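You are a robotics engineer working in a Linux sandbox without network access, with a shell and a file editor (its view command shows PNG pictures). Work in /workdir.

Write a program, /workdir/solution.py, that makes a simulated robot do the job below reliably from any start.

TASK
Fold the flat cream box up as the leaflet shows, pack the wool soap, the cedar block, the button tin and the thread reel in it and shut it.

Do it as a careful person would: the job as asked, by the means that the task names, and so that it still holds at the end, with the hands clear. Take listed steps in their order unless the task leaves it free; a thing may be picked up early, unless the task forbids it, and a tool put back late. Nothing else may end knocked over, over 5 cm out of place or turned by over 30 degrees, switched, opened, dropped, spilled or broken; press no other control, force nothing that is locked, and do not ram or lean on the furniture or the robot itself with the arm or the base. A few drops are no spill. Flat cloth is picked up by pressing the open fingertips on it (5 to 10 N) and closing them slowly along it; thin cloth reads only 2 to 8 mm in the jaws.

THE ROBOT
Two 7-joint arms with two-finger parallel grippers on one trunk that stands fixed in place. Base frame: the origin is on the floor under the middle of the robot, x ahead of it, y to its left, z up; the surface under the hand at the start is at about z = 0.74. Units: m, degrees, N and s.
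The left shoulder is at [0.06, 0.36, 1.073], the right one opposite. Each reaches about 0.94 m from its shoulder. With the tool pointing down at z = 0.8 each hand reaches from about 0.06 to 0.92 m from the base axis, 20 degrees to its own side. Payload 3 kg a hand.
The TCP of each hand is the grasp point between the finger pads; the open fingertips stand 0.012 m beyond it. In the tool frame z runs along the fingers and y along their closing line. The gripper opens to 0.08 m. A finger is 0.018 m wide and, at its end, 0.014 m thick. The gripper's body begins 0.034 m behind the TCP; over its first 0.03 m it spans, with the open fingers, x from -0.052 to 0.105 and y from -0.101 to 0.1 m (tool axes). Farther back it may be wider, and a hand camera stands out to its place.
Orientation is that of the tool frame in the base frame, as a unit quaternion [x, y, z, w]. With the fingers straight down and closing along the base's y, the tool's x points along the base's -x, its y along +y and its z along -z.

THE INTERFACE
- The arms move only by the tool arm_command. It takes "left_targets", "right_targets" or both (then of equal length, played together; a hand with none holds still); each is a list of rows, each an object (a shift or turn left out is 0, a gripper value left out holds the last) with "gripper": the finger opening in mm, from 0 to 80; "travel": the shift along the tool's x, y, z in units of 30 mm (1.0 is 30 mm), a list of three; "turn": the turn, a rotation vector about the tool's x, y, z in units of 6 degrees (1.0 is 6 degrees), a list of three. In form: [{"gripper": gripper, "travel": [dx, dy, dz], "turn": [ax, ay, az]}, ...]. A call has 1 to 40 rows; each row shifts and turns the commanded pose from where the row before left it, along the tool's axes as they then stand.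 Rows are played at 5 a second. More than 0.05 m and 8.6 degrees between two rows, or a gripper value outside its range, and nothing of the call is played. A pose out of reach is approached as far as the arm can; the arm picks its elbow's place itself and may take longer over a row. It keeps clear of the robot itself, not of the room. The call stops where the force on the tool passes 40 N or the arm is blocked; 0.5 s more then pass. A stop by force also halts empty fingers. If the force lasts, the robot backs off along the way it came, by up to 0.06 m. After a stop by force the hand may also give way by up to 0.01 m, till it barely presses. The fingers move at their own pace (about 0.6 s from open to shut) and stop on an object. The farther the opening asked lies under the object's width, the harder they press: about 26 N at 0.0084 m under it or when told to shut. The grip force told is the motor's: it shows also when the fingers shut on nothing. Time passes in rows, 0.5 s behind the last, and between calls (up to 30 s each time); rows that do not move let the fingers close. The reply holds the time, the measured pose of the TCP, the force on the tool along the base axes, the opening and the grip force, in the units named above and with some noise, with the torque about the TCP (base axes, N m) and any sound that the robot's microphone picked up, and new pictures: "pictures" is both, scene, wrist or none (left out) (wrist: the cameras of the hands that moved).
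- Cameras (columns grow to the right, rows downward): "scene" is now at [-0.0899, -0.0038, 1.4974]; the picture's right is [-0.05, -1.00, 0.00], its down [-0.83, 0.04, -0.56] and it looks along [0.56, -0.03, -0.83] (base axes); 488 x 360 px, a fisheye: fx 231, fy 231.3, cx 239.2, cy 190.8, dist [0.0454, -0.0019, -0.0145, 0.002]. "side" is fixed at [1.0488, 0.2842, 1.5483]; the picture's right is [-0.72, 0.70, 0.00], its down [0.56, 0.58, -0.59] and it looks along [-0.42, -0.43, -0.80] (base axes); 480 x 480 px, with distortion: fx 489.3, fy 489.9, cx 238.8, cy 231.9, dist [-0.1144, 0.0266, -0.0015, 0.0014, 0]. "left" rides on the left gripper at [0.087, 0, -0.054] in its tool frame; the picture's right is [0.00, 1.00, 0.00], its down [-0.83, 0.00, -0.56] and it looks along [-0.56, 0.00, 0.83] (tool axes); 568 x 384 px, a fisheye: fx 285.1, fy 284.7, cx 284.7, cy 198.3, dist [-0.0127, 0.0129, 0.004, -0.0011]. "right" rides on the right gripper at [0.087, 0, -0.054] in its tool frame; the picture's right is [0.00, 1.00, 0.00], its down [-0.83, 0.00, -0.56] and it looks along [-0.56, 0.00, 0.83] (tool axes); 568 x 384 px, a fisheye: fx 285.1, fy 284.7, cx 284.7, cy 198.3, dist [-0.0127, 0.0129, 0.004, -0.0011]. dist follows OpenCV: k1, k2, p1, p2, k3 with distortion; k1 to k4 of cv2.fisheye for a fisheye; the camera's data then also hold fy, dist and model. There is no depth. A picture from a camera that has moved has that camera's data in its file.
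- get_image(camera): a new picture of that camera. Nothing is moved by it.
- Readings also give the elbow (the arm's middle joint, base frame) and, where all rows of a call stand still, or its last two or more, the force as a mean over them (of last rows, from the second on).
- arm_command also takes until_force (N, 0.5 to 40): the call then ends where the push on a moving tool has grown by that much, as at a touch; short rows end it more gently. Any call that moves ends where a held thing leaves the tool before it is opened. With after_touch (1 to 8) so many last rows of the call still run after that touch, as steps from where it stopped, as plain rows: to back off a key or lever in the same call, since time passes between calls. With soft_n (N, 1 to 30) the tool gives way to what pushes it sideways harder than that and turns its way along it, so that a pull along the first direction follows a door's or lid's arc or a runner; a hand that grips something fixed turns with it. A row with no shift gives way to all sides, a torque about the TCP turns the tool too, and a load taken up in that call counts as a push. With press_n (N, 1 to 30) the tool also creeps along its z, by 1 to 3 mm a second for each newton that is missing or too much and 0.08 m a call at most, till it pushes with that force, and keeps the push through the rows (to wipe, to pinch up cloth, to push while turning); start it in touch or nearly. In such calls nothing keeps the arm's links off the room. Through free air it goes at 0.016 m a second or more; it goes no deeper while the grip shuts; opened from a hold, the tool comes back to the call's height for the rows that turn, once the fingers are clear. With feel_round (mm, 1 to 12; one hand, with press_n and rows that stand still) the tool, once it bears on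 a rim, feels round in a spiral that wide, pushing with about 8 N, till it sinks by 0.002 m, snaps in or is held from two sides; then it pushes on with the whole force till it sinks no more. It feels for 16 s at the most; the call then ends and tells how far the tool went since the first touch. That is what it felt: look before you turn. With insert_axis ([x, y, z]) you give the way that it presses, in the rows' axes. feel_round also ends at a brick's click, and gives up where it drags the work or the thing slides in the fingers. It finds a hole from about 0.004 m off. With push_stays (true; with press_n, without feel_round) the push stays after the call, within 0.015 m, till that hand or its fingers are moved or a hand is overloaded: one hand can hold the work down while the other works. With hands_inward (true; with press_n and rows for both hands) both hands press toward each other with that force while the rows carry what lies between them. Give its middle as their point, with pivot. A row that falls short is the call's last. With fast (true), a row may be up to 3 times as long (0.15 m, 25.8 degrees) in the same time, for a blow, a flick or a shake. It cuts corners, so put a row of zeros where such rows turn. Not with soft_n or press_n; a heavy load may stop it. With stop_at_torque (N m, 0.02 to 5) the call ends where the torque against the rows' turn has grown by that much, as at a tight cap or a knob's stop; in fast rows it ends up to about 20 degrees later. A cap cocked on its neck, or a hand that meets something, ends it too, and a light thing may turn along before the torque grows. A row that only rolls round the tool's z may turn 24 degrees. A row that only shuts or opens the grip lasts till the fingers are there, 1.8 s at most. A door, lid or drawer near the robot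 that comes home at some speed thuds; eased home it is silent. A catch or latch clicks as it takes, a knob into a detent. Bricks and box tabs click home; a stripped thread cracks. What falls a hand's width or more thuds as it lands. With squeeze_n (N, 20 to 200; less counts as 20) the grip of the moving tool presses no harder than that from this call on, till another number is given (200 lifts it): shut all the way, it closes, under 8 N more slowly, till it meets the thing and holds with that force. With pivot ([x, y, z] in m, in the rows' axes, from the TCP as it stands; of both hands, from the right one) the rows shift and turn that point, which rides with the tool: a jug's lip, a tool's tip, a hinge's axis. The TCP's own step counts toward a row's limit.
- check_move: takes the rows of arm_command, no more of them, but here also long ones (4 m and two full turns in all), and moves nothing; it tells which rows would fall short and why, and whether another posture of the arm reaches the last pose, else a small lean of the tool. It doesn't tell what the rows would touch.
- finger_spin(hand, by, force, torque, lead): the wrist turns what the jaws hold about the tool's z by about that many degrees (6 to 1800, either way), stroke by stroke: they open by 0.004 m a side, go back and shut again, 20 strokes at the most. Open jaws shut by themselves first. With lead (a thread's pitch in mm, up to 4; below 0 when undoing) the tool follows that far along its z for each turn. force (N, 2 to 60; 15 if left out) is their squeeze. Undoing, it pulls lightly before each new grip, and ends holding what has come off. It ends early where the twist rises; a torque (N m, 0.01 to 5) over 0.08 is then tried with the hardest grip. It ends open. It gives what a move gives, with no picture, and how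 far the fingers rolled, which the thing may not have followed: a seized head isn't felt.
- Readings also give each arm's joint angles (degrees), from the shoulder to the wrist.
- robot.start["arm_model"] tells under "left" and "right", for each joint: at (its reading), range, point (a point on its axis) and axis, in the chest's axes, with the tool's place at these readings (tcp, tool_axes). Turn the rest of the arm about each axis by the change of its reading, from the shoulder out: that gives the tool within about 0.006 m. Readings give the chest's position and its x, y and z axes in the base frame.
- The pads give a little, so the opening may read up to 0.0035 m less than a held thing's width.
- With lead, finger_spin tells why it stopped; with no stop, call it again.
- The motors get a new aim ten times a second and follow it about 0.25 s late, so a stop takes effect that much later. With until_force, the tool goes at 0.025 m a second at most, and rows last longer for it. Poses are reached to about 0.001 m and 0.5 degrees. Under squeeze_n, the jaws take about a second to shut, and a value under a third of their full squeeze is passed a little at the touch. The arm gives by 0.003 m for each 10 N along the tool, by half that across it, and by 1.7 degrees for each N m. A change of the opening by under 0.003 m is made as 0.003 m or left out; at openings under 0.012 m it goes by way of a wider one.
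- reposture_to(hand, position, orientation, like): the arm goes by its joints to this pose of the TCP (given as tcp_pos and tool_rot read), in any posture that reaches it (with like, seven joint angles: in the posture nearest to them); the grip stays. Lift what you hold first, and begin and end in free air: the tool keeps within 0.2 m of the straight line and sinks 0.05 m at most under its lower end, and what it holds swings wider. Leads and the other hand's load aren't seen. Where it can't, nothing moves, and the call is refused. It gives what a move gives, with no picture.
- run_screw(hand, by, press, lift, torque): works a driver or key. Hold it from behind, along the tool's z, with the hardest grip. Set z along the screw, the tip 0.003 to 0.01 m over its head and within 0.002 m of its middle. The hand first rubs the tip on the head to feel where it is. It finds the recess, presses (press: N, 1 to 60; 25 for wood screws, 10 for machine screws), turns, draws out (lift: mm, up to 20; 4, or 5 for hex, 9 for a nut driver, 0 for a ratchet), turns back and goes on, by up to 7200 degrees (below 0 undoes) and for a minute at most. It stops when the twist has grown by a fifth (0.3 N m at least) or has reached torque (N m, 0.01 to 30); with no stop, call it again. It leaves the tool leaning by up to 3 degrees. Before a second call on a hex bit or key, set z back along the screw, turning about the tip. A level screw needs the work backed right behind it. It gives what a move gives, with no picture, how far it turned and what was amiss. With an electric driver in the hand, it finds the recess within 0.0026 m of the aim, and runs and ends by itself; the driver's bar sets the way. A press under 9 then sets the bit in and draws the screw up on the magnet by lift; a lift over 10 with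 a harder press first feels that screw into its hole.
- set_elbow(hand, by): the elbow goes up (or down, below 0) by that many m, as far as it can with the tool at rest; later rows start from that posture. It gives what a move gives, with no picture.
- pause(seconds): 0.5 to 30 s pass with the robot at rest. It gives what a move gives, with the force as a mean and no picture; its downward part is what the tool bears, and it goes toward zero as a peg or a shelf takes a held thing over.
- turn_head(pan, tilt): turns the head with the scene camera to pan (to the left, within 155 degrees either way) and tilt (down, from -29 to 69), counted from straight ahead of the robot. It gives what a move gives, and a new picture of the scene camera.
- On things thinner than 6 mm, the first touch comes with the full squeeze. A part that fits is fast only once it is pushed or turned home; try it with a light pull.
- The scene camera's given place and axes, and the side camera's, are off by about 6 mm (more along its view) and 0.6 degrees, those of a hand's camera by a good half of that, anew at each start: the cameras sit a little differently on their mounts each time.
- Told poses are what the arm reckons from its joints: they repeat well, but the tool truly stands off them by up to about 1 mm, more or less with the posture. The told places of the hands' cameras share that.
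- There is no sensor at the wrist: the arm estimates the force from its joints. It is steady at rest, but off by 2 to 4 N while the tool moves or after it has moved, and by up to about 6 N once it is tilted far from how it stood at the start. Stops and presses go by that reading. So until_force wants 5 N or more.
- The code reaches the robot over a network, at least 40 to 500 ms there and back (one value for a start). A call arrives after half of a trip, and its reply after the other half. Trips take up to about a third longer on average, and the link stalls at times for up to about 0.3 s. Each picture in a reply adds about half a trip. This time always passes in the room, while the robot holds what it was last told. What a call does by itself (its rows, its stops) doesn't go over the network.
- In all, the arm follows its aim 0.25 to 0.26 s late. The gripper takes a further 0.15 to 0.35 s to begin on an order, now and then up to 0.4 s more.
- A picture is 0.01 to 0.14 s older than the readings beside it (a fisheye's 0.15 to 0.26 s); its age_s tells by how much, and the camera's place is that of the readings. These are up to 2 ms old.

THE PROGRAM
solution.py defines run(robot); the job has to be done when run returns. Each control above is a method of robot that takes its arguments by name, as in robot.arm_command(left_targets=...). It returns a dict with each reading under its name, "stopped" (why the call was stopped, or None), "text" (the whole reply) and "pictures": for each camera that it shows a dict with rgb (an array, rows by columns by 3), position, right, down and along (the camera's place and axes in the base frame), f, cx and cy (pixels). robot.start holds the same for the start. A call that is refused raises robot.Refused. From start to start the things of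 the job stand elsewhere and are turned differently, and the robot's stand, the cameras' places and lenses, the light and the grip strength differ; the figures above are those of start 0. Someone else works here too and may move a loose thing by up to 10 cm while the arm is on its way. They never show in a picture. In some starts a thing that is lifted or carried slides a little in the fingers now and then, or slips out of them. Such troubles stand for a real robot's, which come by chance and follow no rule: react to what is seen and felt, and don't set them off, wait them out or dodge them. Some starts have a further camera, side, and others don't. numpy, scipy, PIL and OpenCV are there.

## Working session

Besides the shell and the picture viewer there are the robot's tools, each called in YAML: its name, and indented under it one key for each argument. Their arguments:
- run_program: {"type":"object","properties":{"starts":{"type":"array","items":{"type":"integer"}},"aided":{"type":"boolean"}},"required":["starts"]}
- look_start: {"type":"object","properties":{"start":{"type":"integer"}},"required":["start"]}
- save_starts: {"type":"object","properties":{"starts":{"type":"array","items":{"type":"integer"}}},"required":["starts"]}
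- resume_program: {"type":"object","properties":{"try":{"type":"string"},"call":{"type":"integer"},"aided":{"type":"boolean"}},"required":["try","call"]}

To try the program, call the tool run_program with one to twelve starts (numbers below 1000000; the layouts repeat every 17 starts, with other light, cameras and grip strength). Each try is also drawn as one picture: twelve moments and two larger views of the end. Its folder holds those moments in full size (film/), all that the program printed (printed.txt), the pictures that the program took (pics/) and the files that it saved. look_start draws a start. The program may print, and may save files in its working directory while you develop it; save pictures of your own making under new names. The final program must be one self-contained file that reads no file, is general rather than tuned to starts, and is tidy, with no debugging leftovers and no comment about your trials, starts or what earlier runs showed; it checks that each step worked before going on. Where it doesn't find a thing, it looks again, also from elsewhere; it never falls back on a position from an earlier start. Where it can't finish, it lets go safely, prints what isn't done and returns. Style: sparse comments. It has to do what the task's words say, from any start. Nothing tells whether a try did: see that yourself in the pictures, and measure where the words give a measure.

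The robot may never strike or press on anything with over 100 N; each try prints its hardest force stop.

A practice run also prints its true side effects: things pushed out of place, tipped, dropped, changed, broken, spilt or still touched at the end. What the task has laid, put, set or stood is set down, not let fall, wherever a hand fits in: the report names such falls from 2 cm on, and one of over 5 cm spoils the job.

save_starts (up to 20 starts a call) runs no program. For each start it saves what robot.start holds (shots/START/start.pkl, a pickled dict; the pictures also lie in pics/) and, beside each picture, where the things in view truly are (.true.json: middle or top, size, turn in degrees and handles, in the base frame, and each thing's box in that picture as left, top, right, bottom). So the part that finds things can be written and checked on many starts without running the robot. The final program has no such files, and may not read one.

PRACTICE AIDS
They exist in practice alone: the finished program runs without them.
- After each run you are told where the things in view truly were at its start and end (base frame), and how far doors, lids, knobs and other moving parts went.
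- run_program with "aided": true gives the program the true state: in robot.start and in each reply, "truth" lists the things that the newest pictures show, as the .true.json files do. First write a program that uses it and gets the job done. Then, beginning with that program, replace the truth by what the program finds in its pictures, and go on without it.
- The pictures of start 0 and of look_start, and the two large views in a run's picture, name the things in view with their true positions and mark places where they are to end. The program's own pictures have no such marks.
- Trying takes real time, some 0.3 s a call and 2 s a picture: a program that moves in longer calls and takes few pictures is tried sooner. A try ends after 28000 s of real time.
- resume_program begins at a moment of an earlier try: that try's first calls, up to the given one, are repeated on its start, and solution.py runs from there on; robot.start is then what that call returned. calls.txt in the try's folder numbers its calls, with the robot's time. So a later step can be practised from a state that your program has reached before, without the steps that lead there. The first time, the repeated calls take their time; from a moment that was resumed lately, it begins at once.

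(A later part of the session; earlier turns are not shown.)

```bash
cd /workdir/new && ls && wc -l p[0-9]_*.py && cat bld && cat p0_math.py p1_arms.py p2_model.py
```

```text
bld
c1.py
c2.py
c3.py
c4.py
c5.py
chk_col.py
dbg.py
drop.tpl
ed.py
el
extra.plain
extra.py
lg
mk
o1.py
o10.py
o11.py
o12.py
o2.py
o3.py
o4.py
o5.py
o6.py
o7.py
o8.py
o9.py
off.py
p0_math.py
p1_arms.py
p2_model.py
p3_eyes.py
p4_find.py
p5_bench.py
p6_move.py
p7_fold.py
p8_shut.py
packstates
r1.py
sm
t1.py
t2.py
t3.py
t4.py
vt.py
   84 p0_math.py
  215 p1_arms.py
  130 p2_model.py
  191 p3_eyes.py
  268 p4_find.py
  214 p5_bench.py
  239 p6_move.py
  317 p7_fold.py
  233 p8_shut.py
 1891 total
#!/usr/bin/env python3
# bld [last]  |  bld RUN CALL first [last]
import sys,glob,zlib,base64,os,py_compile
os.chdir('/workdir/new'); a=sys.argv[1:]
s=''.join(open(f).read() for f in sorted(glob.glob('p[0-9]_*.py'))+['dbg.py']+glob.glob('extra.py'))
if len(a)>=3:
    f=glob.glob(f'/workdir/runs/{a[0]}*/state_{a[1]}.pkl')[0]
    s+='SAVED=%r\ndef run(robot): drive(robot,STAGES,SAVED,%s,%r,%r)\n'%(base64.b64encode(zlib.compress(open(f,'rb').read())).decode(),a[1],a[2],a[3] if len(a)>3 else None)
else: s+='def run(robot): drive(robot,STAGES,last=%r)\n'%(a[0] if a else None)
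open('../solution.py','w').write(s); py_compile.compile('../solution.py',doraise=True)
"""Folds the flat mailer box, packs four things into it and shuts it.

Lengths are in mm and angles in degrees. A pose is (position, rotation matrix).
The box frame lies under the middle of the box's floor, with y toward the lid.
"""
import collections
import contextlib
import functools
import itertools
import re

import cv2
import numpy as np
from scipy.optimize import differential_evolution
from scipy.spatial.transform import Rotation

X, Y, Z = np.eye(3)
HANDS = ('left', 'right')
OUTWARD = {'left': Y, 'right': -Y}


class Failed(Exception):
    """A step did not work; it may be tried again."""


class OutOfReach(Failed):
    pass


class Lost(Exception):
    """A thing is nowhere to be seen, so the job cannot be finished."""


@contextlib.contextmanager
def supposing(owner, **values):
    before = {name: getattr(owner, name) for name in values}
    vars(owner).update(values)
    try:
        yield
    finally:
        vars(owner).update(before)


def vec(*parts):
    return np.array(parts, float)


def unit(v):
    return np.asarray(v, float) / np.linalg.norm(v)


def cs(deg):
    return vec(np.cos(np.radians(deg)), np.sin(np.radians(deg)))


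def wrap(deg, period=360):
    return (deg + period / 2) % period - period / 2


def rot(axis, deg):
    return cv2.Rodrigues(unit(axis) * np.radians(deg))[0]


def lean(toward, deg):
    return rot(np.cross(Z, toward), deg)


def upright(camera):
    """Tool axes with the fingers down and the hand's camera on the given side."""
    return np.column_stack([unit(camera), np.cross(-Z, unit(camera)), -Z])


def up(pose, height):
    return pose[0] + height * Z, pose[1]


def line(a, b, step, swing=8):
    """Poses from a to b, at most step mm and swing degrees apart; b may bring an opening."""
    turn = Rotation.from_matrix(a[1].T @ b[1]).as_rotvec()
    n = max(1, int(np.ceil(max(np.linalg.norm(b[0] - a[0]) / step, np.degrees(np.linalg.norm(turn)) / swing))))
    return [(a[0] + (b[0] - a[0]) * k / n, a[1] @ cv2.Rodrigues(turn * k / n)[0]) + (tuple(b[2:]) if k == 1 else ())
            for k in range(1, n + 1)]


# ---------------------------------------------------------------- arms

TIP = 12.0
FINGER = 12.8
UPPER_ARM, FOREARM, BALL = 327, 393, 20
JOINT_STIFFNESS = vec(4500, 4500, 3500, 3500, 2000, 2000, 2000)
CAMERA_PLACE = vec(87, 0, -54)
SHOULDER = {h: vec(60, 0, 1073) + 360 * OUTWARD[h] for h in HANDS}
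ELBOW_ROOM = {'left': 110, 'right': 12}  # beyond the shoulder; on the right are the leaflet and a wall


def hand_blocks(opening):
    """The hand as blocks in its tool frame: (block, axis, low or high)."""
    a = opening / 2
    return vec((-9, 9, a, a + 12, -6, 12), (-10.5, 10.5, a + 4, a + 26, -34, -6),
               (-9, 9, -a - 12, -a, -6, 12), (-10.5, 10.5, -a - 26, -a - 4, -34, -6),
               (-21, 21, -100, 100, -55, -34), (-31, 31, -104, 104, -100, -55), (-52, -28, -17, 17, -83, -45),
               (-42, 42, -42, 42, -290, -107), (-30, 30, -95, 95, -160, -107),
               (25, 75, -6, 6, -95, -68), (66, 109, -17, 17, -92, -50)).reshape(-1, 3, 2)


def hand_points(opening, finger_step=12):
    grids = [np.meshgrid(*[np.linspace(lo, hi, max(2, int((hi - lo) / (finger_step if k < 4 else 12)) + 1)) for lo, hi in block])
             for k, block in enumerate(hand_blocks(opening))]
    return np.vstack([np.stack(grid, -1).reshape(-1, 3) for grid in grids])


def hand_gap(a, b):
    """Distance between two hands, each given as (position, rotation, opening)."""
    gaps = []
    for one, other in ((a, b), (b, a)):
        points = (hand_points(one[2]) @ one[1].T + one[0] - other[0]) @ other[1]
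        blocks = hand_blocks(other[2])
        d = np.maximum(blocks[None, :, :, 0] - points[:, None], points[:, None] - blocks[None, :, :, 1])
        gaps.append((np.linalg.norm(np.maximum(d, 0), axis=2) + np.minimum(d.max(2), 0)).min())
    return min(gaps)


def wrist_of(h, pose):
    """The top of the hand's axis, and the wrist joint beside it."""
    along = pose[1][:, 2]
    top = pose[0] - 207 * along
    arm = SHOULDER[h] - top
    return top, top + 88 * unit(arm - arm @ along * along)


def forearm_balls(h, pose):
    """Centres of balls that line the underside of the wrist, the forearm and the raised elbow."""
    top, wrist = wrist_of(h, pose)
    span, back = np.linalg.norm(SHOULDER[h] - wrist), unit(SHOULDER[h] - wrist)
    inward, along = unit(np.cross(Z, back)) * OUTWARD[h][1], (FOREARM ** 2 - UPPER_ARM ** 2 + span ** 2) / (2 * span)
    elbow = wrist + along * back + np.sqrt(max(FOREARM ** 2 - along ** 2, 0)) * Z
    forearm = [wrist + s * (back + 0.25 * Z) for s in range(-25, 130, 25)]
    return ([middle + aside * inward - 40 * Z for aside in range(-65, 66, 26) for middle in [top] + forearm]
            + [middle + 103 * inward - 30 * Z for middle in forearm[:5]] + [elbow - 100 * inward - 67 * Z])


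def leeway(poses):
    """How much room the arms have at these poses: short of their reach, and clear of each other."""
    wrists = {h: wrist_of(h, pose) for h, pose in poses.items()}
    room = []
    for h, (top, wrist) in wrists.items():
        room.append(712 - np.linalg.norm(SHOULDER[h] - wrist))
        for other in set(poses) - {h}:
            arm, apart = (SHOULDER[h] - top)[:2], (wrists[other][0] - top)[:2]
            room.append(np.linalg.norm(apart - np.clip(apart @ arm / (arm @ arm), 0, 1) * arm) - 160)
    return min(room)


def bearing(h, R):
    """How far the hand is turned from having its camera outward, away from the robot being negative."""
    camera = R[:, 0]
    return np.degrees(np.arctan2(-camera[0], OUTWARD[h] @ camera))


class Arms:
    """Plays paths of base-frame poses and keeps track of what was commanded."""

    def __init__(self, robot):
        self.robot = robot
        self.reply = robot.start
        self.model = robot.start['arm_model']
        self.aim = {h: self.pose(h) for h in HANDS}

    def pose(self, h):
        return (1000 * vec(*self.reply[h + '_tcp_pos']), Rotation.from_quat(self.reply[h + '_tool_rot']).as_matrix())

    def opening(self, h):
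        return 1000 * self.reply[h + '_opening']

    def force(self, h):
        return vec(*self.reply[h + '_force'])

    def elbow(self, h):
        return 1000 * vec(*self.reply[h + '_elbow']) - SHOULDER[h]

    def lag(self, h):
        return self.pose(h)[0] - self.aim[h][0]

    def rows(self, h, poses):
        (p, R), rows = self.aim[h], []
        for q, Q, *opening in poses:
            rows.append({'travel': (R.T @ (q - p) / 30).tolist(),
                         'turn': (np.degrees(Rotation.from_matrix(R.T @ Q).as_rotvec()) / 6).tolist()})
            if opening:
                rows[-1]['gripper'] = float(np.clip(opening[0], 0, 80))
            p, R = q, Q
        return rows

    def path(self, h, way, step=40, start=None):
        """Rows through the way's poses; wide turns go round by the side that the wrist allows."""
        poses, a = [], start or self.aim[h]
        for b in way:
            turns = bearing(h, a[1]), bearing(h, b[1])
            if np.ptp(turns) > 150:
                middle = (a[0] + b[0]) / 2, upright(rot(Z, np.mean(turns) * OUTWARD[h][1]) @ OUTWARD[h])
                poses += line(a, middle, step)
                a = middle
            poses += line(a, b, step)
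            a = b
        return poses

    def paired(self, paths):
        """The paths at one length, and that length, provided that the hands keep clear of each other."""
        n = max(map(len, paths.values()))
        paths = {h: poses + [poses[-1][:2]] * (n - len(poses)) for h, poses in paths.items()}
        opening = {h: self.opening(h) for h in HANDS}
        for i in range(n):
            now = {h: paths[h][i] if h in paths else self.pose(h) for h in HANDS}
            opening.update({h: now[h][2] for h in HANDS if len(now[h]) > 2})
            if (n - 1 - i) % 2 == 0 and np.linalg.norm(now['left'][0] - now['right'][0]) < 260:
                if hand_gap(*[now[h][:2] + (opening[h],) for h in HANDS]) < -1:
                    raise Failed('the hands would meet')
        return paths, n

    def play(self, paths, carrying=False, **options):
        """Plays both hands' rows together; tells whether it ended at a touch."""
        (paths, n), done = self.paired(paths), 0
        while done < n:
            part = {h: poses[done:done + 40] for h, poses in paths.items()}
            self.reply = self.robot.arm_command(**{h + '_targets': self.rows(h, part[h]) for h in part}, **options)
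            stop = self.reply['stopped']
            if not stop and 'out of reach' not in self.reply['text']:
                self.aim.update({h: part[h][-1][:2] for h in part})
                done += 40
                continue
            self.aim.update({h: self.pose(h) for h in (HANDS if stop else part)})
            if not stop:
                raise OutOfReach('a pose is out of reach')
            if 'until_force' in options:
                return True
            row = re.search(r'row (\d+)', stop)
            if carrying or not row or 'held thing' not in stop:
                raise Failed(stop)
            done += int(row.group(1))
            if done < n:
                rest = {h: line(self.aim[h], poses[done], 10) + poses[done + 1:] for h, poses in paths.items()}
                return self.play(rest, **options)
        return False

    def go(self, h, *way, step=40, grip=None, **options):
        poses = self.path(h, way, step)
        if grip is not None:
            poses[0] = poses[0][:2] + (grip,)
        return self.play({h: poses}, **options)

    def both(self, ways, step=40, **options):
        return self.play({h: self.path(h, way, step) for h, way in ways.items()}, **options)

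    def glide(self, ways, step=40):
        """Goes through free air in short legs, and between them raises an elbow that has swung out too far."""
        paths, n = self.paired({h: self.path(h, way, step) for h, way in ways.items()})
        leaning = max(np.linalg.norm(poses[-1][1][:, 2] - self.aim[h][1][:, 2]) for h, poses in paths.items())
        for leg in np.array_split(range(n), min(n, int(max(n / 5, np.degrees(leaning) / 8)) + 1)):
            with contextlib.suppress(OutOfReach) if leg[-1] < n - 1 else contextlib.nullcontext():
                self.both({h: [poses[k] for k in leg] for h, poses in paths.items()}, 1.1 * step)
            for h in paths:
                if self.elbow(h) @ OUTWARD[h] > ELBOW_ROOM[h] or h == 'right' and self.elbow(h)[2] < 110:
                    self.reply = self.robot.set_elbow(hand=h, by=0.05)
        self.aim.update({h: (self.pose(h)[0], self.aim[h][1]) for h in paths})  # drops what adds up over many rows

    def wait(self, seconds):
        self.reply = self.robot.pause(seconds=seconds)

    def jacobian(self, h):
        model, R, t, axes, points = self.model[h], np.eye(3), np.zeros(3), [], []
        for axis, point, turn in zip(model['axis'], model['point'], vec(*self.reply[h + '_joint angles']) - model['at']):
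            axes.append(R @ axis)
            points.append(R @ point + t)
            S = rot(axes[-1], turn)
            R, t = S @ R, S @ (t - points[-1]) + points[-1]
        tcp = R @ model['tcp'] + t
        return np.array([np.r_[np.cross(a, tcp - p), a] for a, p in zip(axes, points)]).T

    def spread_elbows(self):
        """Sets the elbows a little outward, which turns the bulky wrists away from each other."""
        for h, out in OUTWARD.items():
            along, elbow, J = unit(wrist_of(h, self.pose(h))[1] - SHOULDER[h]), self.elbow(h), self.jacobian(h)
            aside, idle = unit(np.cross(Z, along)) * out[1], np.linalg.svd(J)[2][-1]
            shift = np.clip(ELBOW_ROOM[h] - 40 - elbow @ (out - aside), 0, 55) - elbow @ aside
            if abs(shift) > 22:
                rate = np.radians(np.cross(J[3:, :3] @ idle[:3], elbow)) @ aside
                like = self.reply[h + '_joint angles'] + idle * np.clip(shift / rate, -50, 50)
                with contextlib.suppress(self.robot.Refused):
                    self.reply = self.robot.reposture_to(hand=h, position=(self.aim[h][0] / 1000).tolist(), like=like.tolist(),
                                                         orientation=Rotation.from_matrix(self.aim[h][1]).as_quat().tolist())

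    def loaded(self, h, pose, force):
        """The pose to command so that the tool stands at pose while force acts on it."""
        (p, R), J = pose[:2], self.jacobian(h)
        give = J @ (J[:3].T @ force / JOINT_STIFFNESS)
        flex = R @ (vec(0.15, 0.15, 0.3) * (R.T @ force))
        return (p - 1000 * give[:3] - flex, cv2.Rodrigues(-give[3:])[0] @ R) + tuple(pose[2:])


# ---------------------------------------------------------------- the box

CARD = 3.0
SIDE_X, SIDE_HEIGHT, EAR_Y = 81.4, 38.1, 63.2
FRONT_Y, FRONT_HEIGHT, RIM_WIDTH, INNER_HEIGHT = -66.6, 38.9, 6.9, 37.1
BACK_Y, BACK_HEIGHT, LID_LENGTH, FLAP_HEIGHT = 66.6, 39.0, 122.9, 30.7
WING_X, WING_HEIGHT = 76.9, 30.1
LID_Y = BACK_Y + BACK_HEIGHT
FLAP_Y = LID_Y + LID_LENGTH
RIM_Y = FRONT_Y - FRONT_HEIGHT
INNER_Y = RIM_Y - RIM_WIDTH
SIDES = {1: 'right', -1: 'left'}
TRAY = {'front wall': 89.3, 'rim': 82, 'inner wall': 97, 'right front ear': 89.5, 'left front ear': 89.5}


class Panel:
    """A convex piece of the flat blank, hinged to its parent at a distance along out."""

    def __init__(self, name, parent, out, distance, outline):
        self.name, self.parent, self.out = name, parent, out
        self.hinge, self.axis = distance * out + CARD / 2 * Z, np.cross(out, Z)
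        corners = np.c_[np.array(outline, float), np.zeros(len(outline))]
        self.corners = corners if np.cross(corners[1] - corners[0], corners[2] - corners[1])[2] > 0 else corners[::-1]
        self.edges = list(zip(self.corners, np.roll(self.corners, -1, 0)))
        self.normals = np.array([unit(np.cross(b - a, Z)) for a, b in self.edges] + [Z, -Z])
        self.limits = np.r_[(self.normals[:-2] * self.corners).sum(1), CARD, 0]

    def joins(self, point):
        return abs((point - self.hinge) @ self.out) < 0.01 and (self.normals @ point < self.limits + 1).all()


def make_panels():
    def whole(*half):
        return list(half) + [(-x, y) for x, y in half[::-1]]

    panels = [Panel('floor', None, Y, 0, whole((SIDE_X, FRONT_Y), (SIDE_X, BACK_Y))),
              Panel('front wall', 'floor', -Y, -FRONT_Y, whole((82.3, FRONT_Y), (82.3, RIM_Y))),
              Panel('rim', 'front wall', -Y, -RIM_Y, whole((78.3, RIM_Y), (78.3, INNER_Y))),
              Panel('inner wall', 'rim', -Y, -INNER_Y, whole((78.3, INNER_Y), (75, INNER_Y - INNER_HEIGHT))),
              Panel('back wall', 'floor', Y, BACK_Y, whole((81, BACK_Y), (81, LID_Y))),
              Panel('lid', 'back wall', Y, LID_Y, whole((WING_X, LID_Y), (WING_X, FLAP_Y))),
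              Panel('flap', 'lid', Y, FLAP_Y, whole((71.7, FLAP_Y), (60, FLAP_Y + FLAP_HEIGHT)))]
    top, tip, edge = SIDE_X + SIDE_HEIGHT, WING_X + WING_HEIGHT, INNER_Y - INNER_HEIGHT
    for s, side in SIDES.items():
        panels.append(Panel(side + ' tab', 'inner wall', -Y, -edge,
                            vec((26.5, edge), (28.5, edge - 3), (60, edge - 3), (62, edge)) * (s, 1)))
        panels.append(Panel(side + ' side', 'floor', s * X, SIDE_X,
                            vec((SIDE_X, -EAR_Y), (top, -EAR_Y), (top, EAR_Y), (SIDE_X, EAR_Y)) * (s, 1)))
        for e, end, y in ((1, ' back', 110.7), (-1, ' front', 113.8)):
            panels.append(Panel(side + end + ' ear', side + ' side', e * Y, EAR_Y,
                                vec((84, EAR_Y), (117.5, EAR_Y), (117.5, y - 20), (107.5, y), (84, y)) * (s, e)))
        panels.append(Panel(side + ' wing', 'lid', s * X, WING_X,
                            vec((WING_X, 112), (90, 117.5), (100, 129.5), (tip, 146), (tip, 210.5), (WING_X, 222)) * (s, 1)))
    return panels


PANELS = make_panels()
NAMES = [panel.name for panel in PANELS]


def edge_samples():
    """Rows of point, direction out of the panel, face normal, panel number, and whether it is a crease."""
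    rows = []
    for k, panel in enumerate(PANELS[1:], 1):
        for (a, b), out in zip(panel.edges, panel.normals):
            crease = panel.joins((a + b) / 2)
            n = int(np.linalg.norm(b - a) / 5)
            for t in (np.arange(n) + 1) / (n + 1):
                point = a + t * (b - a)
                if any(child.parent == panel.name and child.joins(point) for child in PANELS):
                    continue
                rows.append(np.r_[point + 1.4 * crease * out, out, -Z, k, crease])
                if not crease:
                    rows.append(np.r_[point + CARD * Z, out, Z, k, 0])
    return np.array(rows)


def carries(parent, name):
    return name is not None and (name == parent or carries(parent, PANELS[NAMES.index(name)].parent))


EDGES = edge_samples()
EDGE_PANEL = EDGES[:, 9].astype(int)
CARRIED = {name: np.array([carries(name, other) for other in NAMES]) for name in NAMES}


class Box:
    """Where the box stands and how far each crease is folded."""

    def __init__(self, origin, yaw, angles=None):
        self.origin, self.yaw = vec(*origin), yaw
        self.angles = dict(angles or dict.fromkeys(NAMES[1:], 0.0))

    def but(self, shift=0, turn=0, angles=()):
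        return Box(self.origin + shift, self.yaw + turn, {**self.angles, **dict(angles)})

    @property
    def axes(self):
        return rot(Z, self.yaw)

    def world(self, points):
        return self.origin + np.asarray(points, float) @ self.axes.T

    def local(self, points):
        return (points - self.origin) @ self.axes

    def pose(self, point, R, tool_point=TIP * Z):
        """The tool's pose with a point of it at a place, all given in the box frame."""
        return self.world(point - R @ tool_point), self.axes @ R

    def frames(self):
        frames = {'floor': (self.axes, self.origin)}
        for panel in PANELS[1:]:
            (R, t), S = frames[panel.parent], rot(panel.axis, self.angles[panel.name])
            frames[panel.name] = R @ S, t + R @ (panel.hinge - S @ panel.hinge)
        return [frames[name] for name in NAMES]

    def corners(self):
        return [panel.corners @ R.T + t for panel, (R, t) in zip(PANELS, self.frames())]

    def solids(self):
        return [(panel.normals @ R.T, panel.limits + panel.normals @ R.T @ t - 0.6)
                for panel, (R, t) in zip(PANELS, self.frames())]

    def edges(self):
        R, t = (np.array(part)[EDGE_PANEL] for part in zip(*self.frames()))
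        point, out, face = (np.einsum('nij,nj->ni', R, EDGES[:, k:k + 3]) for k in (0, 3, 6))
        return point + t, out, face
```

```bash
cd /workdir/new && cat p3_eyes.py p4_find.py
```

```text
# ---------------------------------------------------------------- pictures

def hidden(eye, points, solids):
    """Which points lie behind one of the convex solids, each given by its faces' normals and limits."""
    covered = np.zeros(len(points), bool)
    for normals, limits in solids:
        rate, room = (eye - points) @ normals.T, limits - points @ normals.T
        t = room / np.where(np.abs(rate) < 1e-9, 1e-9, rate)
        enter, leave = np.where(rate < 0, t, 0).max(1), np.where(rate < 0, 1, t).min(1)
        covered |= np.maximum(enter, 0) < np.minimum(leave, 1)
    return covered


def gap_to(solids, points):
    return min((points @ normals.T - limits).max(1).min() for normals, limits in solids)


class View:
    """A picture; fix is its camera's mounting error (shift and turn), wood the table's tone as that camera sees it."""

    def __init__(self, camera, picture, hands, fix, wood):
        self.camera, self.picture, self.fix, self.wood = camera, picture, fix, wood
        self.told = vec(picture['right'], picture['down'], picture['along'])
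        smooth = cv2.GaussianBlur(picture['rgb'].astype(np.float32), (0, 0), 0.7)
        red, green, blue = np.log(smooth + 6).transpose(2, 0, 1)
        self.tones = np.dstack([(red + 2 * green + blue) / 4, red - green, blue - green]).astype(np.float32)
        self.lit = cv2.erode((cv2.blur(smooth.max(2), (3, 3)) > 5).astype(np.float32), np.ones((7, 7)), borderValue=0)
        self.hands = []
        for p, R, opening in hands:
            blocks = hand_blocks(opening)
            for block in blocks[:-2] if np.linalg.norm(p + R @ CAMERA_PLACE - self.eye) < 20 else blocks:
                normals = np.vstack([R.T, -R.T])
                self.hands.append((normals, np.r_[block[:, 1], -block[:, 0]] + normals @ p + 3))

    @property
    def eye(self):
        return 1000 * vec(*self.picture['position']) + self.fix[:3] @ self.told

    def project(self, points):
        c, k = self.picture, self.picture['dist']
        axes = cv2.Rodrigues(np.radians(self.fix[3:]))[0].T @ self.told
        x, y, z = np.moveaxis((points - self.eye) @ axes.T, -1, 0)
        r = np.hypot(x, y) + 1e-9
        t = np.arctan2(r, z)
        scale = t * (1 + np.polyval(np.r_[k[3::-1], 0], np.minimum(t, 1.5) ** 2)) / r
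        return np.stack([c['cx'] + c['f'] * x * scale, c['cy'] + c['fy'] * y * scale], -1)

    def read(self, pixels, image=None):
        image = self.tones if image is None else image
        flat = pixels.reshape(-1, 2).astype(np.float32)
        grid = np.vstack([flat, np.zeros((1024 - len(flat) % 1024, 2), np.float32)]).reshape(-1, 1024, 2)
        values = cv2.remap(image, grid, None, cv2.INTER_LINEAR)
        return values.reshape((-1,) + image.shape[2:])[:len(flat)].reshape(pixels.shape[:-1] + image.shape[2:])

    def sees(self, points, solids=()):
        return (self.read(self.project(points), self.lit) > 0.9) & ~hidden(self.eye, points, self.hands + list(solids))

    def sees_map(self, points, solids=()):
        coarse = points[::3, ::3]
        seen = self.sees(coarse.reshape(-1, 3), solids).reshape(coarse.shape[:2]).astype(np.uint8)
        return cv2.erode(seen, np.ones((2, 2))).repeat(3, 0).repeat(3, 1)[:len(points), :points.shape[1]] > 0

    def slopes(self, pixels, normals, reach):
        """Changes of tone per pixel along each normal, every half pixel out to reach."""
        along = np.arange(-reach - 0.5, reach + 0.6, 0.5)[:, None, None] * normals[:, None, None]
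        across = vec(-2, -1, 0, 1, 2)[:, None] * (normals[:, ::-1] * (1, -1))[:, None, None]
        tones = self.read(pixels[:, None, None] + along + across).mean(2)
        return tones[:, 2:] - tones[:, :-2]


class Outline:
    """The box's edges that a view should show, and how strongly it shows an edge near each."""

    def __init__(self, view, box, reach, solids=(), only=None):
        points, out, face = box.edges()
        toward = view.eye - points
        distance = np.linalg.norm(toward, axis=1)
        face_on, cut_on = (face * toward).sum(1) / distance, (out * toward).sum(1) / distance
        cut_width = CARD * cut_on * view.picture['f'] / distance
        crease = EDGES[:, 10] > 0
        folded = vec(0, *[box.angles[name] for name in NAMES[1:]])[EDGE_PANEL] > 40
        on_face = face_on > 0.08
        raised = points[:, 2] > box.origin[2] + 5
        keep = np.where(crease, folded & (on_face | (cut_on > 0.08)), on_face | (cut_width > 1.5) & raised)
        keep &= True if only is None else only[EDGE_PANEL]
        keep[keep] = view.sees(points[keep], box.solids() + list(solids))
        self.points, self.panel = points[keep], EDGE_PANEL[keep]
        out, face, on_face, cut_width, crease = (part[keep] for part in (out, face, on_face, cut_width, crease))

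        self.along, pixels = np.cross(out, face), view.project(self.points)
        J = np.stack([view.project(self.points + axis) - pixels for axis in (X, Y, Z)], 2)
        normals = np.einsum('nij,nj->ni', J, self.along)[:, ::-1] * (1, -1)
        away = np.einsum('nij,nj->ni', J, np.where(on_face[:, None], out, face))
        normals *= (np.sign((normals * away).sum(1)) / (np.linalg.norm(normals, axis=1) + 1e-9))[:, None]
        self.gradient = np.einsum('ni,nij->nj', normals, J)

        light, red, blue = np.moveaxis(view.slopes(pixels, normals, reach), -1, 0)
        darker = np.where(crease, 0, np.where(on_face, 1 * (cut_width > 0.7), -1))[:, None]
        light = np.where(darker == 0, 0.7 * light, np.maximum(-darker * light, 0))
        warmer = np.maximum(red - 0.5 * blue, 0) * (darker >= 0)
        self.strength = np.hypot(light, 2.2 * warmer)
        self.offsets = np.arange(-reach, reach + 0.1, 0.5)

    def nearest(self, spread):
        """Offset in pixels and weight of the likeliest edge at each point."""
        s, rows = self.strength, np.arange(len(self.strength))
        peaks = (s[:, 1:-1] >= s[:, :-2]) & (s[:, 1:-1] > s[:, 2:])
        rating = peaks * np.tanh(s[:, 1:-1] / 0.12) * np.exp(-0.5 * (self.offsets[1:-1] / spread) ** 2)
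        k = rating.argmax(1) + 1
        before, top, after = s[rows, k - 1], s[rows, k], s[rows, k + 1]
        offset = self.offsets[k] + 0.25 * (after - before) / np.maximum(2 * top - before - after, 1e-6)
        return offset, top ** 4 / (top ** 4 + 0.045 ** 4) * (rating.max(1) > 0)

    def agreement(self, spread=1.2):
        offset, weight = self.nearest(spread)
        return weight * np.exp(-0.5 * (offset / spread) ** 2)


def fit_box(views, box, doubt, spreads=(5, 4, 3, 2, 1.5, 1, 1), solids=()):
    """Fits the box to the views' edges; doubt names what may change, and by about how much."""
    keys, fixes = list(doubt), {view.camera: view.fix for view in views}
    sigma, moved = vec(*doubt.values()), vec(*[fixes[key[0]][key[1]] if key[0] in fixes else 0 for key in keys])
    for spread in spreads:
        A, b = np.diag(sigma ** -2), -moved / sigma ** 2
        frames = dict(zip(NAMES, box.frames()))
        for view in views:
            outline = Outline(view, box, int(2 * spread) + 1, solids)
            P, columns = outline.points, []
            for key in keys:
                if key in NAMES:
                    (R, t), panel = frames[key], PANELS[NAMES.index(key)]
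                    motion = np.radians(np.cross(R @ panel.axis, P - t - R @ panel.hinge)) * CARRIED[key][outline.panel, None]
                elif key == 'yaw':
                    motion = np.radians(np.cross(Z, P - box.origin))
                elif key in ('x', 'y', 'z'):
                    motion = np.eye(3)['xyz'.index(key)]
                else:
                    axis = -view.told[key[1] % 3] * (key[0] == view.camera)
                    motion = axis if key[1] < 3 else np.radians(np.cross(axis, P - view.eye))
                columns.append((outline.gradient * motion).sum(1))
            J = np.array(columns).T
            offset, weight = outline.nearest(spread)
            weight = 0.5 * weight / (1 + (offset / (0.8 * spread)) ** 2) ** 2 / spread
            A, b = A + J.T @ (weight[:, None] * J), b + J.T @ (weight * offset)
        step = np.linalg.solve(A, b)
        moved += step
        change = dict(zip(keys, step))
        box = box.but(vec(*[change.get(k, 0) for k in 'xyz']), change.get('yaw', 0),
                      {name: box.angles[name] + change[name] for name in keys if name in NAMES})
        for camera, fix in fixes.items():
            fix += [change.get((camera, k), 0) for k in range(6)]
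    return box


def agreement(views, box, solids=()):
    values = np.concatenate([Outline(view, box, 3, solids).agreement() for view in views])
    return values.sum() / (len(values) + 5)


def scan_place(views, box, solids=()):
    """A few poses of the box, within 120 mm of the given one, at which most of its edges meet an edge."""
    steps, turns = np.arange(-120, 121, 5), np.arange(-30, 31, 3)
    shifts = np.stack(np.meshgrid(steps, steps, 0, indexing='ij'), -1).reshape(-1, 1, 3)
    score = np.zeros((len(turns), len(shifts)))
    for view in views:
        slopes = np.array(np.gradient(cv2.GaussianBlur(view.tones, (0, 0), 1), axis=(1, 0))) * (1, 2.2, 1.1)
        slopes /= np.sqrt((slopes ** 2).sum((0, 3), keepdims=True) + 0.03 ** 2)
        across = np.dstack([(slopes[0] ** 2 - slopes[1] ** 2).sum(2), 2 * slopes.prod(0).sum(2)])
        across = cv2.GaussianBlur(np.float32(across * view.lit[..., None]), (0, 0), 2.5)
        outline = Outline(view, box, 1, solids)
        for k, turn in enumerate(turns):
            places = box.but(turn=turn).world(box.local(outline.points[::2])) + shifts
            pixels = view.project(places)
            dx, dy = np.moveaxis(view.project(places + outline.along[::2] @ rot(Z, turn).T) - pixels, -1, 0)
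            found = view.read(pixels, across)
            score[k] -= ((found[..., 0] * (dx ** 2 - dy ** 2) + found[..., 1] * 2 * dx * dy) / (dx ** 2 + dy ** 2 + 0.01)).sum(1)
    for _ in range(3):
        k, i = np.unravel_index(score.argmax(), score.shape)
        score[:, np.linalg.norm(shifts - shifts[i], axis=2)[:, 0] < 9] = 0
        yield box.but(shifts[i, 0], turns[k])


def scan_crease(views, box, name, angles, solids=()):
    """The box with one crease at the angle where the most of what it carries meets an edge."""
    def support(guess):
        outlines = [Outline(view, guess, 4, solids, CARRIED[name]) for view in views]
        return sum((outline.agreement(1.8) - 0.4).sum() for outline in outlines)

    return max((box.but(angles={name: angle}) for angle in angles), key=support)


# ---------------------------------------------------------------- finding things

CELL = 4.0
GRID = np.stack(np.meshgrid(np.arange(200, 1050, CELL), np.arange(-620, 480, CELL), [0], indexing='ij'), -1)[:, :, 0]


def cell_of(points):
    return np.round((np.asarray(points)[..., :2] - GRID[0, 0, :2]) / CELL).astype(int)


def paint(polygons, shape=GRID.shape[:2], origin=GRID[0, 0, :2]):
    mask = np.zeros(shape, np.uint8)
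    for corners in polygons:
        cv2.fillConvexPoly(mask, cv2.convexHull(np.round((corners[:, :2] - origin) / CELL * 8).astype(np.int32)[:, ::-1]), 1, shift=3)
    return mask


def cast(eye, points, height):
    return eye + (points - eye) * (eye[2] - height) / (eye[2] - points[:, 2:])


def distance_from(mask):
    return CELL * cv2.distanceTransform(1 - mask.astype(np.uint8), cv2.DIST_L2, 5)


def from_above(view, height, solids=()):
    """The picture laid on a level plane, and where it is to be trusted."""
    points = GRID + height * Z
    return view.read(view.project(points)), view.sees_map(points, solids)


def warmth(tones):
    return tones[..., 1] - 0.5 * tones[..., 2]


def box_guesses(view, box, yaws, reach=330):
    """Poses of the box at which its outline best parts pale card from warm wood."""
    height = box.origin[2]
    tones, seen = from_above(view, height)
    middle = seen & (np.abs(GRID[..., :2] - box.origin[:2]).max(-1) < 230)
    wood = warmth(view.wood) if view.wood.any() else np.percentile(warmth(tones)[middle], 80)
    warm = np.where(seen, np.clip((warmth(tones) - wood) / 0.12 + 0.5, -0.5, 0.5), 0).astype(np.float32)
    rated = []
    for yaw in yaws:
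        turned = box.but(turn=yaw - box.yaw)
        centre = turned.world(55 * Y)
        inside = paint([cast(view.eye, corners, height) - centre for corners in turned.corners()], (121, 121), -60 * CELL)
        ring = (distance_from(inside) < 14) & (inside == 0)
        rim = (distance_from(1 - inside) < 14) & (inside > 0)
        score = cv2.filter2D(warm, -1, (ring / ring.sum() - rim / rim.sum()).astype(np.float32))
        score[np.abs(GRID[..., :2] - centre[:2]).max(-1) > reach] = -1
        k = np.unravel_index(score.argmax(), score.shape)
        rated.append((score[k], turned.but(GRID[k] + height * Z - centre)))
    guesses = []
    for _, guess in sorted(rated, key=lambda pair: -pair[0]):
        if all(abs(wrap(guess.yaw - other.yaw)) > 20 for other in guesses):
            guesses.append(guess)
    return guesses[:3]


def wood_tone(view, box):
    tones, seen = from_above(view, box.origin[2], solids=box.solids())
    gap = distance_from(paint(box.corners()))
    tones = tones[seen & (gap > 8) & (gap < 90)]
    if len(tones) < 50:
        return None
    return np.median(tones[warmth(tones) > np.percentile(warmth(tones), 40)], 0)


class Table:
    """The bare part of the table: its near edge, its left edge and the foot of the leaflet."""

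    def __init__(self, view, box, covered):
        self.height = box.origin[2]
        tones, seen = from_above(view, self.height)
        off, sheen = cv2.blur(tones, (2, 2)) - wood_tone(view, box), 0
        for _ in range(4):
            wood = (warmth(off) - sheen > -0.085) & (warmth(off) - sheen < 0.15) & (off[..., 0] > -1)
            bare = cv2.morphologyEx((wood | covered).astype(np.uint8), cv2.MORPH_OPEN, np.ones((3, 3)))
            labels = cv2.connectedComponents(bare, connectivity=4)[1]
            bare = labels == labels[tuple(cell_of(box.origin))]
            sheen = (GRID + Z) @ np.linalg.lstsq(GRID[bare & ~covered] + Z, warmth(off)[bare & ~covered], rcond=None)[0]
        bare = cv2.morphologyEx(bare.astype(np.uint8), cv2.MORPH_CLOSE, np.ones((3, 3))) > 0
        xs, ys = GRID[:, 0, 0], GRID[0, :, 1]
        beside = (ys > box.origin[1] - 200) & (ys < box.origin[1] + 50)
        self.near = np.median(xs[bare[:, beside].argmax(0)])
        rows = (xs > self.near + 30) & (xs < 950)
        self.left = np.percentile(ys[::-1][bare[rows, ::-1].argmax(1)], 30)
        rows = (xs > self.near + 140) & (xs < self.near + 470)
        stops = ~bare[rows] & (ys < self.left - 350)
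        x, y = xs[rows], ys[::-1][stops[:, ::-1].argmax(1)]
        i, j = np.triu_indices(len(x), 15)
        self.slope = np.median((y[j] - y[i]) / (x[j] - x[i]))
        self.offset = np.median(y - self.slope * x)
        on_top = (GRID[..., 0] > self.near + 12) & (GRID[..., 1] < self.left - 12)
        self.free = distance_from(on_top & ~bare)
        self.top = on_top & (GRID[..., 1] > self.foot(GRID[..., 0]))

    def foot(self, x):
        return self.offset + self.slope * x

    def leaflet_gap(self, points):
        """Distance in front of the leaflet, which leans away from its foot."""
        rise = np.clip(points[:, 2] - self.height, 0, None)
        return np.maximum(0.8 * (points[:, 1] - self.foot(points[:, 0]) + 0.7 * rise), rise - 270)


Tip = collections.namedtuple('Tip', 'turn angle middle')


def tipped_axes(yaw, turn, angle):
    """The axes of a thing that leans by angle toward the bearing turn from its length."""
    return Rotation.from_euler('ZYZ', np.transpose([yaw + turn, angle, -turn]), degrees=True).as_matrix()


class Thing:
    """One of the things to pack; its colour is rated against the wood, and a share of its top lacks it."""

    def __init__(self, name, size, is_round, plain, slot, colour):
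        self.name, self.size, self.round, self.plain, self.colour = name, vec(*size), is_round, plain, colour
        self.slot, self.place, self.yaw, self.tip = vec(*slot, CARD), None, 0.0, None
        self.sure = 0.16 if plain == 1 else 0.42
        self.snags, self.stations = [], []

    @property
    def radius(self):
        return self.size[0] / 2 if self.round else np.linalg.norm(self.size[:2]) / 2

    def rate(self, tones):
        return self.colour(tones[..., 1], tones[..., 2])

    def level(self, height, yaw, share=1):
        ring = cs(np.arange(0, 360, 18)).T if self.round else vec((1, -1), (-1, -1), (-1, 2 * share - 1), (1, 2 * share - 1))
        return np.c_[ring * self.size[:2] / 2, np.full(len(ring), height)] @ rot(Z, yaw).T

    def corners(self, yaw):
        return np.vstack([self.level(0, yaw), self.level(self.size[2], yaw)])

    def body(self):
        """Its corners as it lies, from the spot under its middle."""
        if not self.tip:
            return self.corners(self.yaw)
        return (self.corners(0) - self.size * Z / 2) @ tipped_axes(self.yaw, *self.tip[:2]).T + self.tip.middle * Z

    def skin(self):
        """Points 4 mm apart on the coloured part of its surface, about its middle, and their normals."""
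        half = self.size / 2
        xs, ys, zs = (np.linspace(2 - h, h - 2, round(h / 2)) for h in half)
        if self.round:
            rim = [(half[0] * out, out) for out in cs(np.arange(0, 360, np.degrees(4 / half[0]))).T]
        else:
            rim = [((s * half[0], y), (s, 0)) for s in SIDES for y in ys] + [((x, s * half[1]), (0, s)) for s in SIDES for x in xs]
        faces = [((*point, z), (*out, 0)) for point, out in rim for z in zs]
        faces += [((x, y, s * half[2]), s * Z) for s, plain in ((1, self.plain), (-1, int(self.plain))) for x in xs for y in ys
                  if np.hypot(x, y) < self.radius and y > (2 * plain - 1) * half[1]]
        return np.array(faces).swapaxes(0, 1)

    def solid(self):
        sides = cs(self.yaw + np.arange(0, 360, 45 if self.round else 90)).T
        normals = np.vstack([np.c_[sides, np.zeros(len(sides))], Z])
        return normals, ((self.body() + self.place) @ normals.T).max(0)

    def template(self, eye, yaw, cell):
        """Its coloured part less its surroundings, and its plain part, as cast from the eye on the level of its middle."""
        def shadow(points):
            fine = paint([cast(eye, points, self.size[2] / 2) * 3 * CELL / cell], (3 * n, 3 * n), -CELL * (3 * n - 1) / 2)
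            return fine.reshape(n, 3, n, 3).mean((1, 3))

        n = 2 * int(64 / cell) + 1
        whole = shadow(self.corners(yaw))
        coloured = whole * (1 - shadow(self.level(self.size[2], yaw, self.plain))) if self.plain else whole
        around = cv2.dilate(whole, cv2.getStructuringElement(cv2.MORPH_ELLIPSE, (2 * int(7 / cell) + 1,) * 2)) - coloured
        parts = coloured / (coloured.sum() + 1) - around / around.sum(), (whole - coloured) / whole.sum()
        return np.float32(parts), coloured.sum() * cell ** 2

    def match(self, views, near, reach, cell, yaws, solids=()):
        """The best place and yaw within reach of near, and how well the best view bears them out."""
        steps = cell * np.arange(-int(reach / cell) - int(64 / cell), int(reach / cell) + int(64 / cell) + 1)
        points = near + np.stack(np.meshgrid(steps, steps, self.size[2] / 2, indexing='ij'), -1)[:, :, 0]
        scores, proofs, hints, weights = [], [], [], []
        for view in views:
            tones = view.read(view.project(points))
            glare = ramp(tones[..., 0], 5.3, 5.45)
            seen = view.sees_map(points, solids)
            colour = np.float32(self.rate(tones - view.wood) * seen)
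            rating = np.float32((np.maximum(colour, glare / 2) - 0.5) * seen)
            pale = np.float32(ramp(-warmth(tones - view.wood), 0.04, 0.16) * seen * (not self.round))
            templates = [self.template(view.eye - near, yaw, cell) for yaw in yaws]
            scores.append([cv2.matchTemplate(rating, parts[0], cv2.TM_CCORR) for parts, _ in templates])
            proofs.append(np.minimum(scores[-1], [2 * cv2.matchTemplate(colour, parts[0], cv2.TM_CCORR) for parts, _ in templates]))
            hints.append([cv2.matchTemplate(pale, parts[1], cv2.TM_CCORR) for parts, _ in templates])
            weights.append(templates[0][1] * (view.eye - near)[2] / np.linalg.norm(view.eye - near) ** 3)
        proof = np.max(proofs, 0)
        total = np.tensordot(weights, scores + 0.6 * np.array(hints) + (proof > self.sure / 2), 1)
        k, i, j = np.unravel_index(total.argmax(), total.shape)
        return near + cell * (vec(i, j, 0) - int(reach / cell) * (X + Y)), yaws[k], proof[k, i, j]

    def fit(self, views, near, reach, solids=()):
        turns = [0] if self.round else np.arange(0, 360 if self.plain else 180, 15)
        place, yaw, _ = self.match(views, near, reach, 3, turns, solids)
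        return self.match(views, place, 6, 1, [0] if self.round else yaw + np.arange(-14, 15, 2), solids)

    def search(self, views, height, allowed, solids=()):
        """Tries the spots of the table that show most of its colour."""
        total, seen_by = 0, 0.01
        for view in views:
            tones, seen = from_above(view, height + self.size[2] / 2, solids=solids)
            rating = self.rate(tones - view.wood) * seen
            total = total + cv2.blur(rating, (7, 7)) - 1.3 * cv2.blur(rating, (31, 31))
            seen_by = seen_by + seen
        total, found = total / seen_by * allowed, []
        for _ in range(4):
            near = GRID[np.unravel_index(total.argmax(), total.shape)] + height * Z
            total[np.linalg.norm(GRID[..., :2] - near[:2], axis=2) < 45] = 0
            found.append(self.fit(views, near, 27, solids))
        return max(found, key=lambda guess: guess[2])

    def fit_tipped(self, views, near, solids):
        """Place, yaw and tip, in any attitude, at which its surface covers most of its colour, and the share that does."""
        def lie(x, y, gap, yaw, turn, angle):
            R = tipped_axes(yaw, turn, angle)
            return R, np.transpose([x, y, np.maximum(gap, 0) - (R @ corners.T)[..., 2, :].min(-1)])

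        def cover(guesses):
            R, middle = lie(*guesses)
            places, facing = points @ R.swapaxes(1, 2) + middle[:, None], normals @ R.swapaxes(1, 2)
            cell = tuple(np.moveaxis(np.clip(np.round((places - space[0, 0, 0]) / 4), 0, 39).astype(int), -1, 0))
            coloured = whole = 0
            for view, rating, seen in zip(views, ratings, sights):
                toward = view.eye - near - places
                area = np.maximum((facing * toward).sum(2), 0) / np.linalg.norm(toward, axis=2) ** 3 * seen[cell]
                coloured = coloured + (area * view.read(view.project(near + places), rating)).sum(1)
                whole = whole + area.sum(1)
            return (0.2 + self.sure / 2) * whole - coloured, coloured / (whole + 1e-4)

        def solve(gap, turn, angles):
            bounds = (-40, 40), (-40, 40), (-10, gap), (0, 360), (turn, turn), angles
            return differential_evolution(lambda guesses: cover(guesses)[0], bounds, strategy='rand1bin', maxiter=80, popsize=12,
                                          tol=0, seed=0, polish=False, vectorized=True, updating='deferred')

        (points, normals), corners = self.skin(), self.corners(0) - self.size * Z / 2
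        space = np.moveaxis(4 * np.indices((40, 40, 40)), 0, -1) + (-78, -78, 4)
        ratings = [np.float32(self.rate(view.tones - view.wood)) for view in views]
        sights = [view.sees(near + space.reshape(-1, 3), solids).reshape(space.shape[:3]) for view in views]
        flat = [solve(6, 0, angles) for angles in ((0, 1), (179, 180))]
        free = [solve(45, turn, (-180, 180)) for turn in ([0] if self.round else [0, 90])]
        best = min([(1.06 * run.fun, *run.x) for run in flat] + [(run.fun, *run.x) for run in free])[1:]
        (R, middle), (gap, yaw, turn, angle) = lie(*best), best[2:]
        propped = gap_to(solids, near + middle + points @ R.T) < 6
        tipped = abs(wrap(angle, 180)) > (12 if propped else 30) or propped and gap > 10
        return near + middle * (1, 1, 0), yaw, Tip(int(turn), angle, middle[2]) if tipped else None, cover(vec(best).T)[1][0]


def ramp(value, low, high):
    return np.clip((value - low) / (high - low), 0, 1)


def make_things():
    return [Thing('wool soap', (56, 36, 19), False, 0.33, (36, -9),
                  lambda red, blue: ramp(-red, 0.19, 0.28) * ramp(blue, 0.13, 0.22)),
            Thing('cedar block', (55, 32, 18), False, 0, (-36, -12),
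                  lambda red, blue: ramp(red, 0.12, 0.22) * ramp(-red, -0.6, -0.48) * ramp(blue + 0.4 * red, -0.08, -0.02)),
            Thing('button tin', (42, 42, 18), True, 0, (-31, 33),
                  lambda red, blue: ramp(-red, 0.15, 0.25) * ramp(-red - blue, 0.15, 0.3)),
            Thing('thread reel', (32, 32, 21), True, 1, (32, 35),
                  lambda red, blue: ramp(red, 0.35, 0.6) * ramp(blue, -0.2, -0.1))]
```

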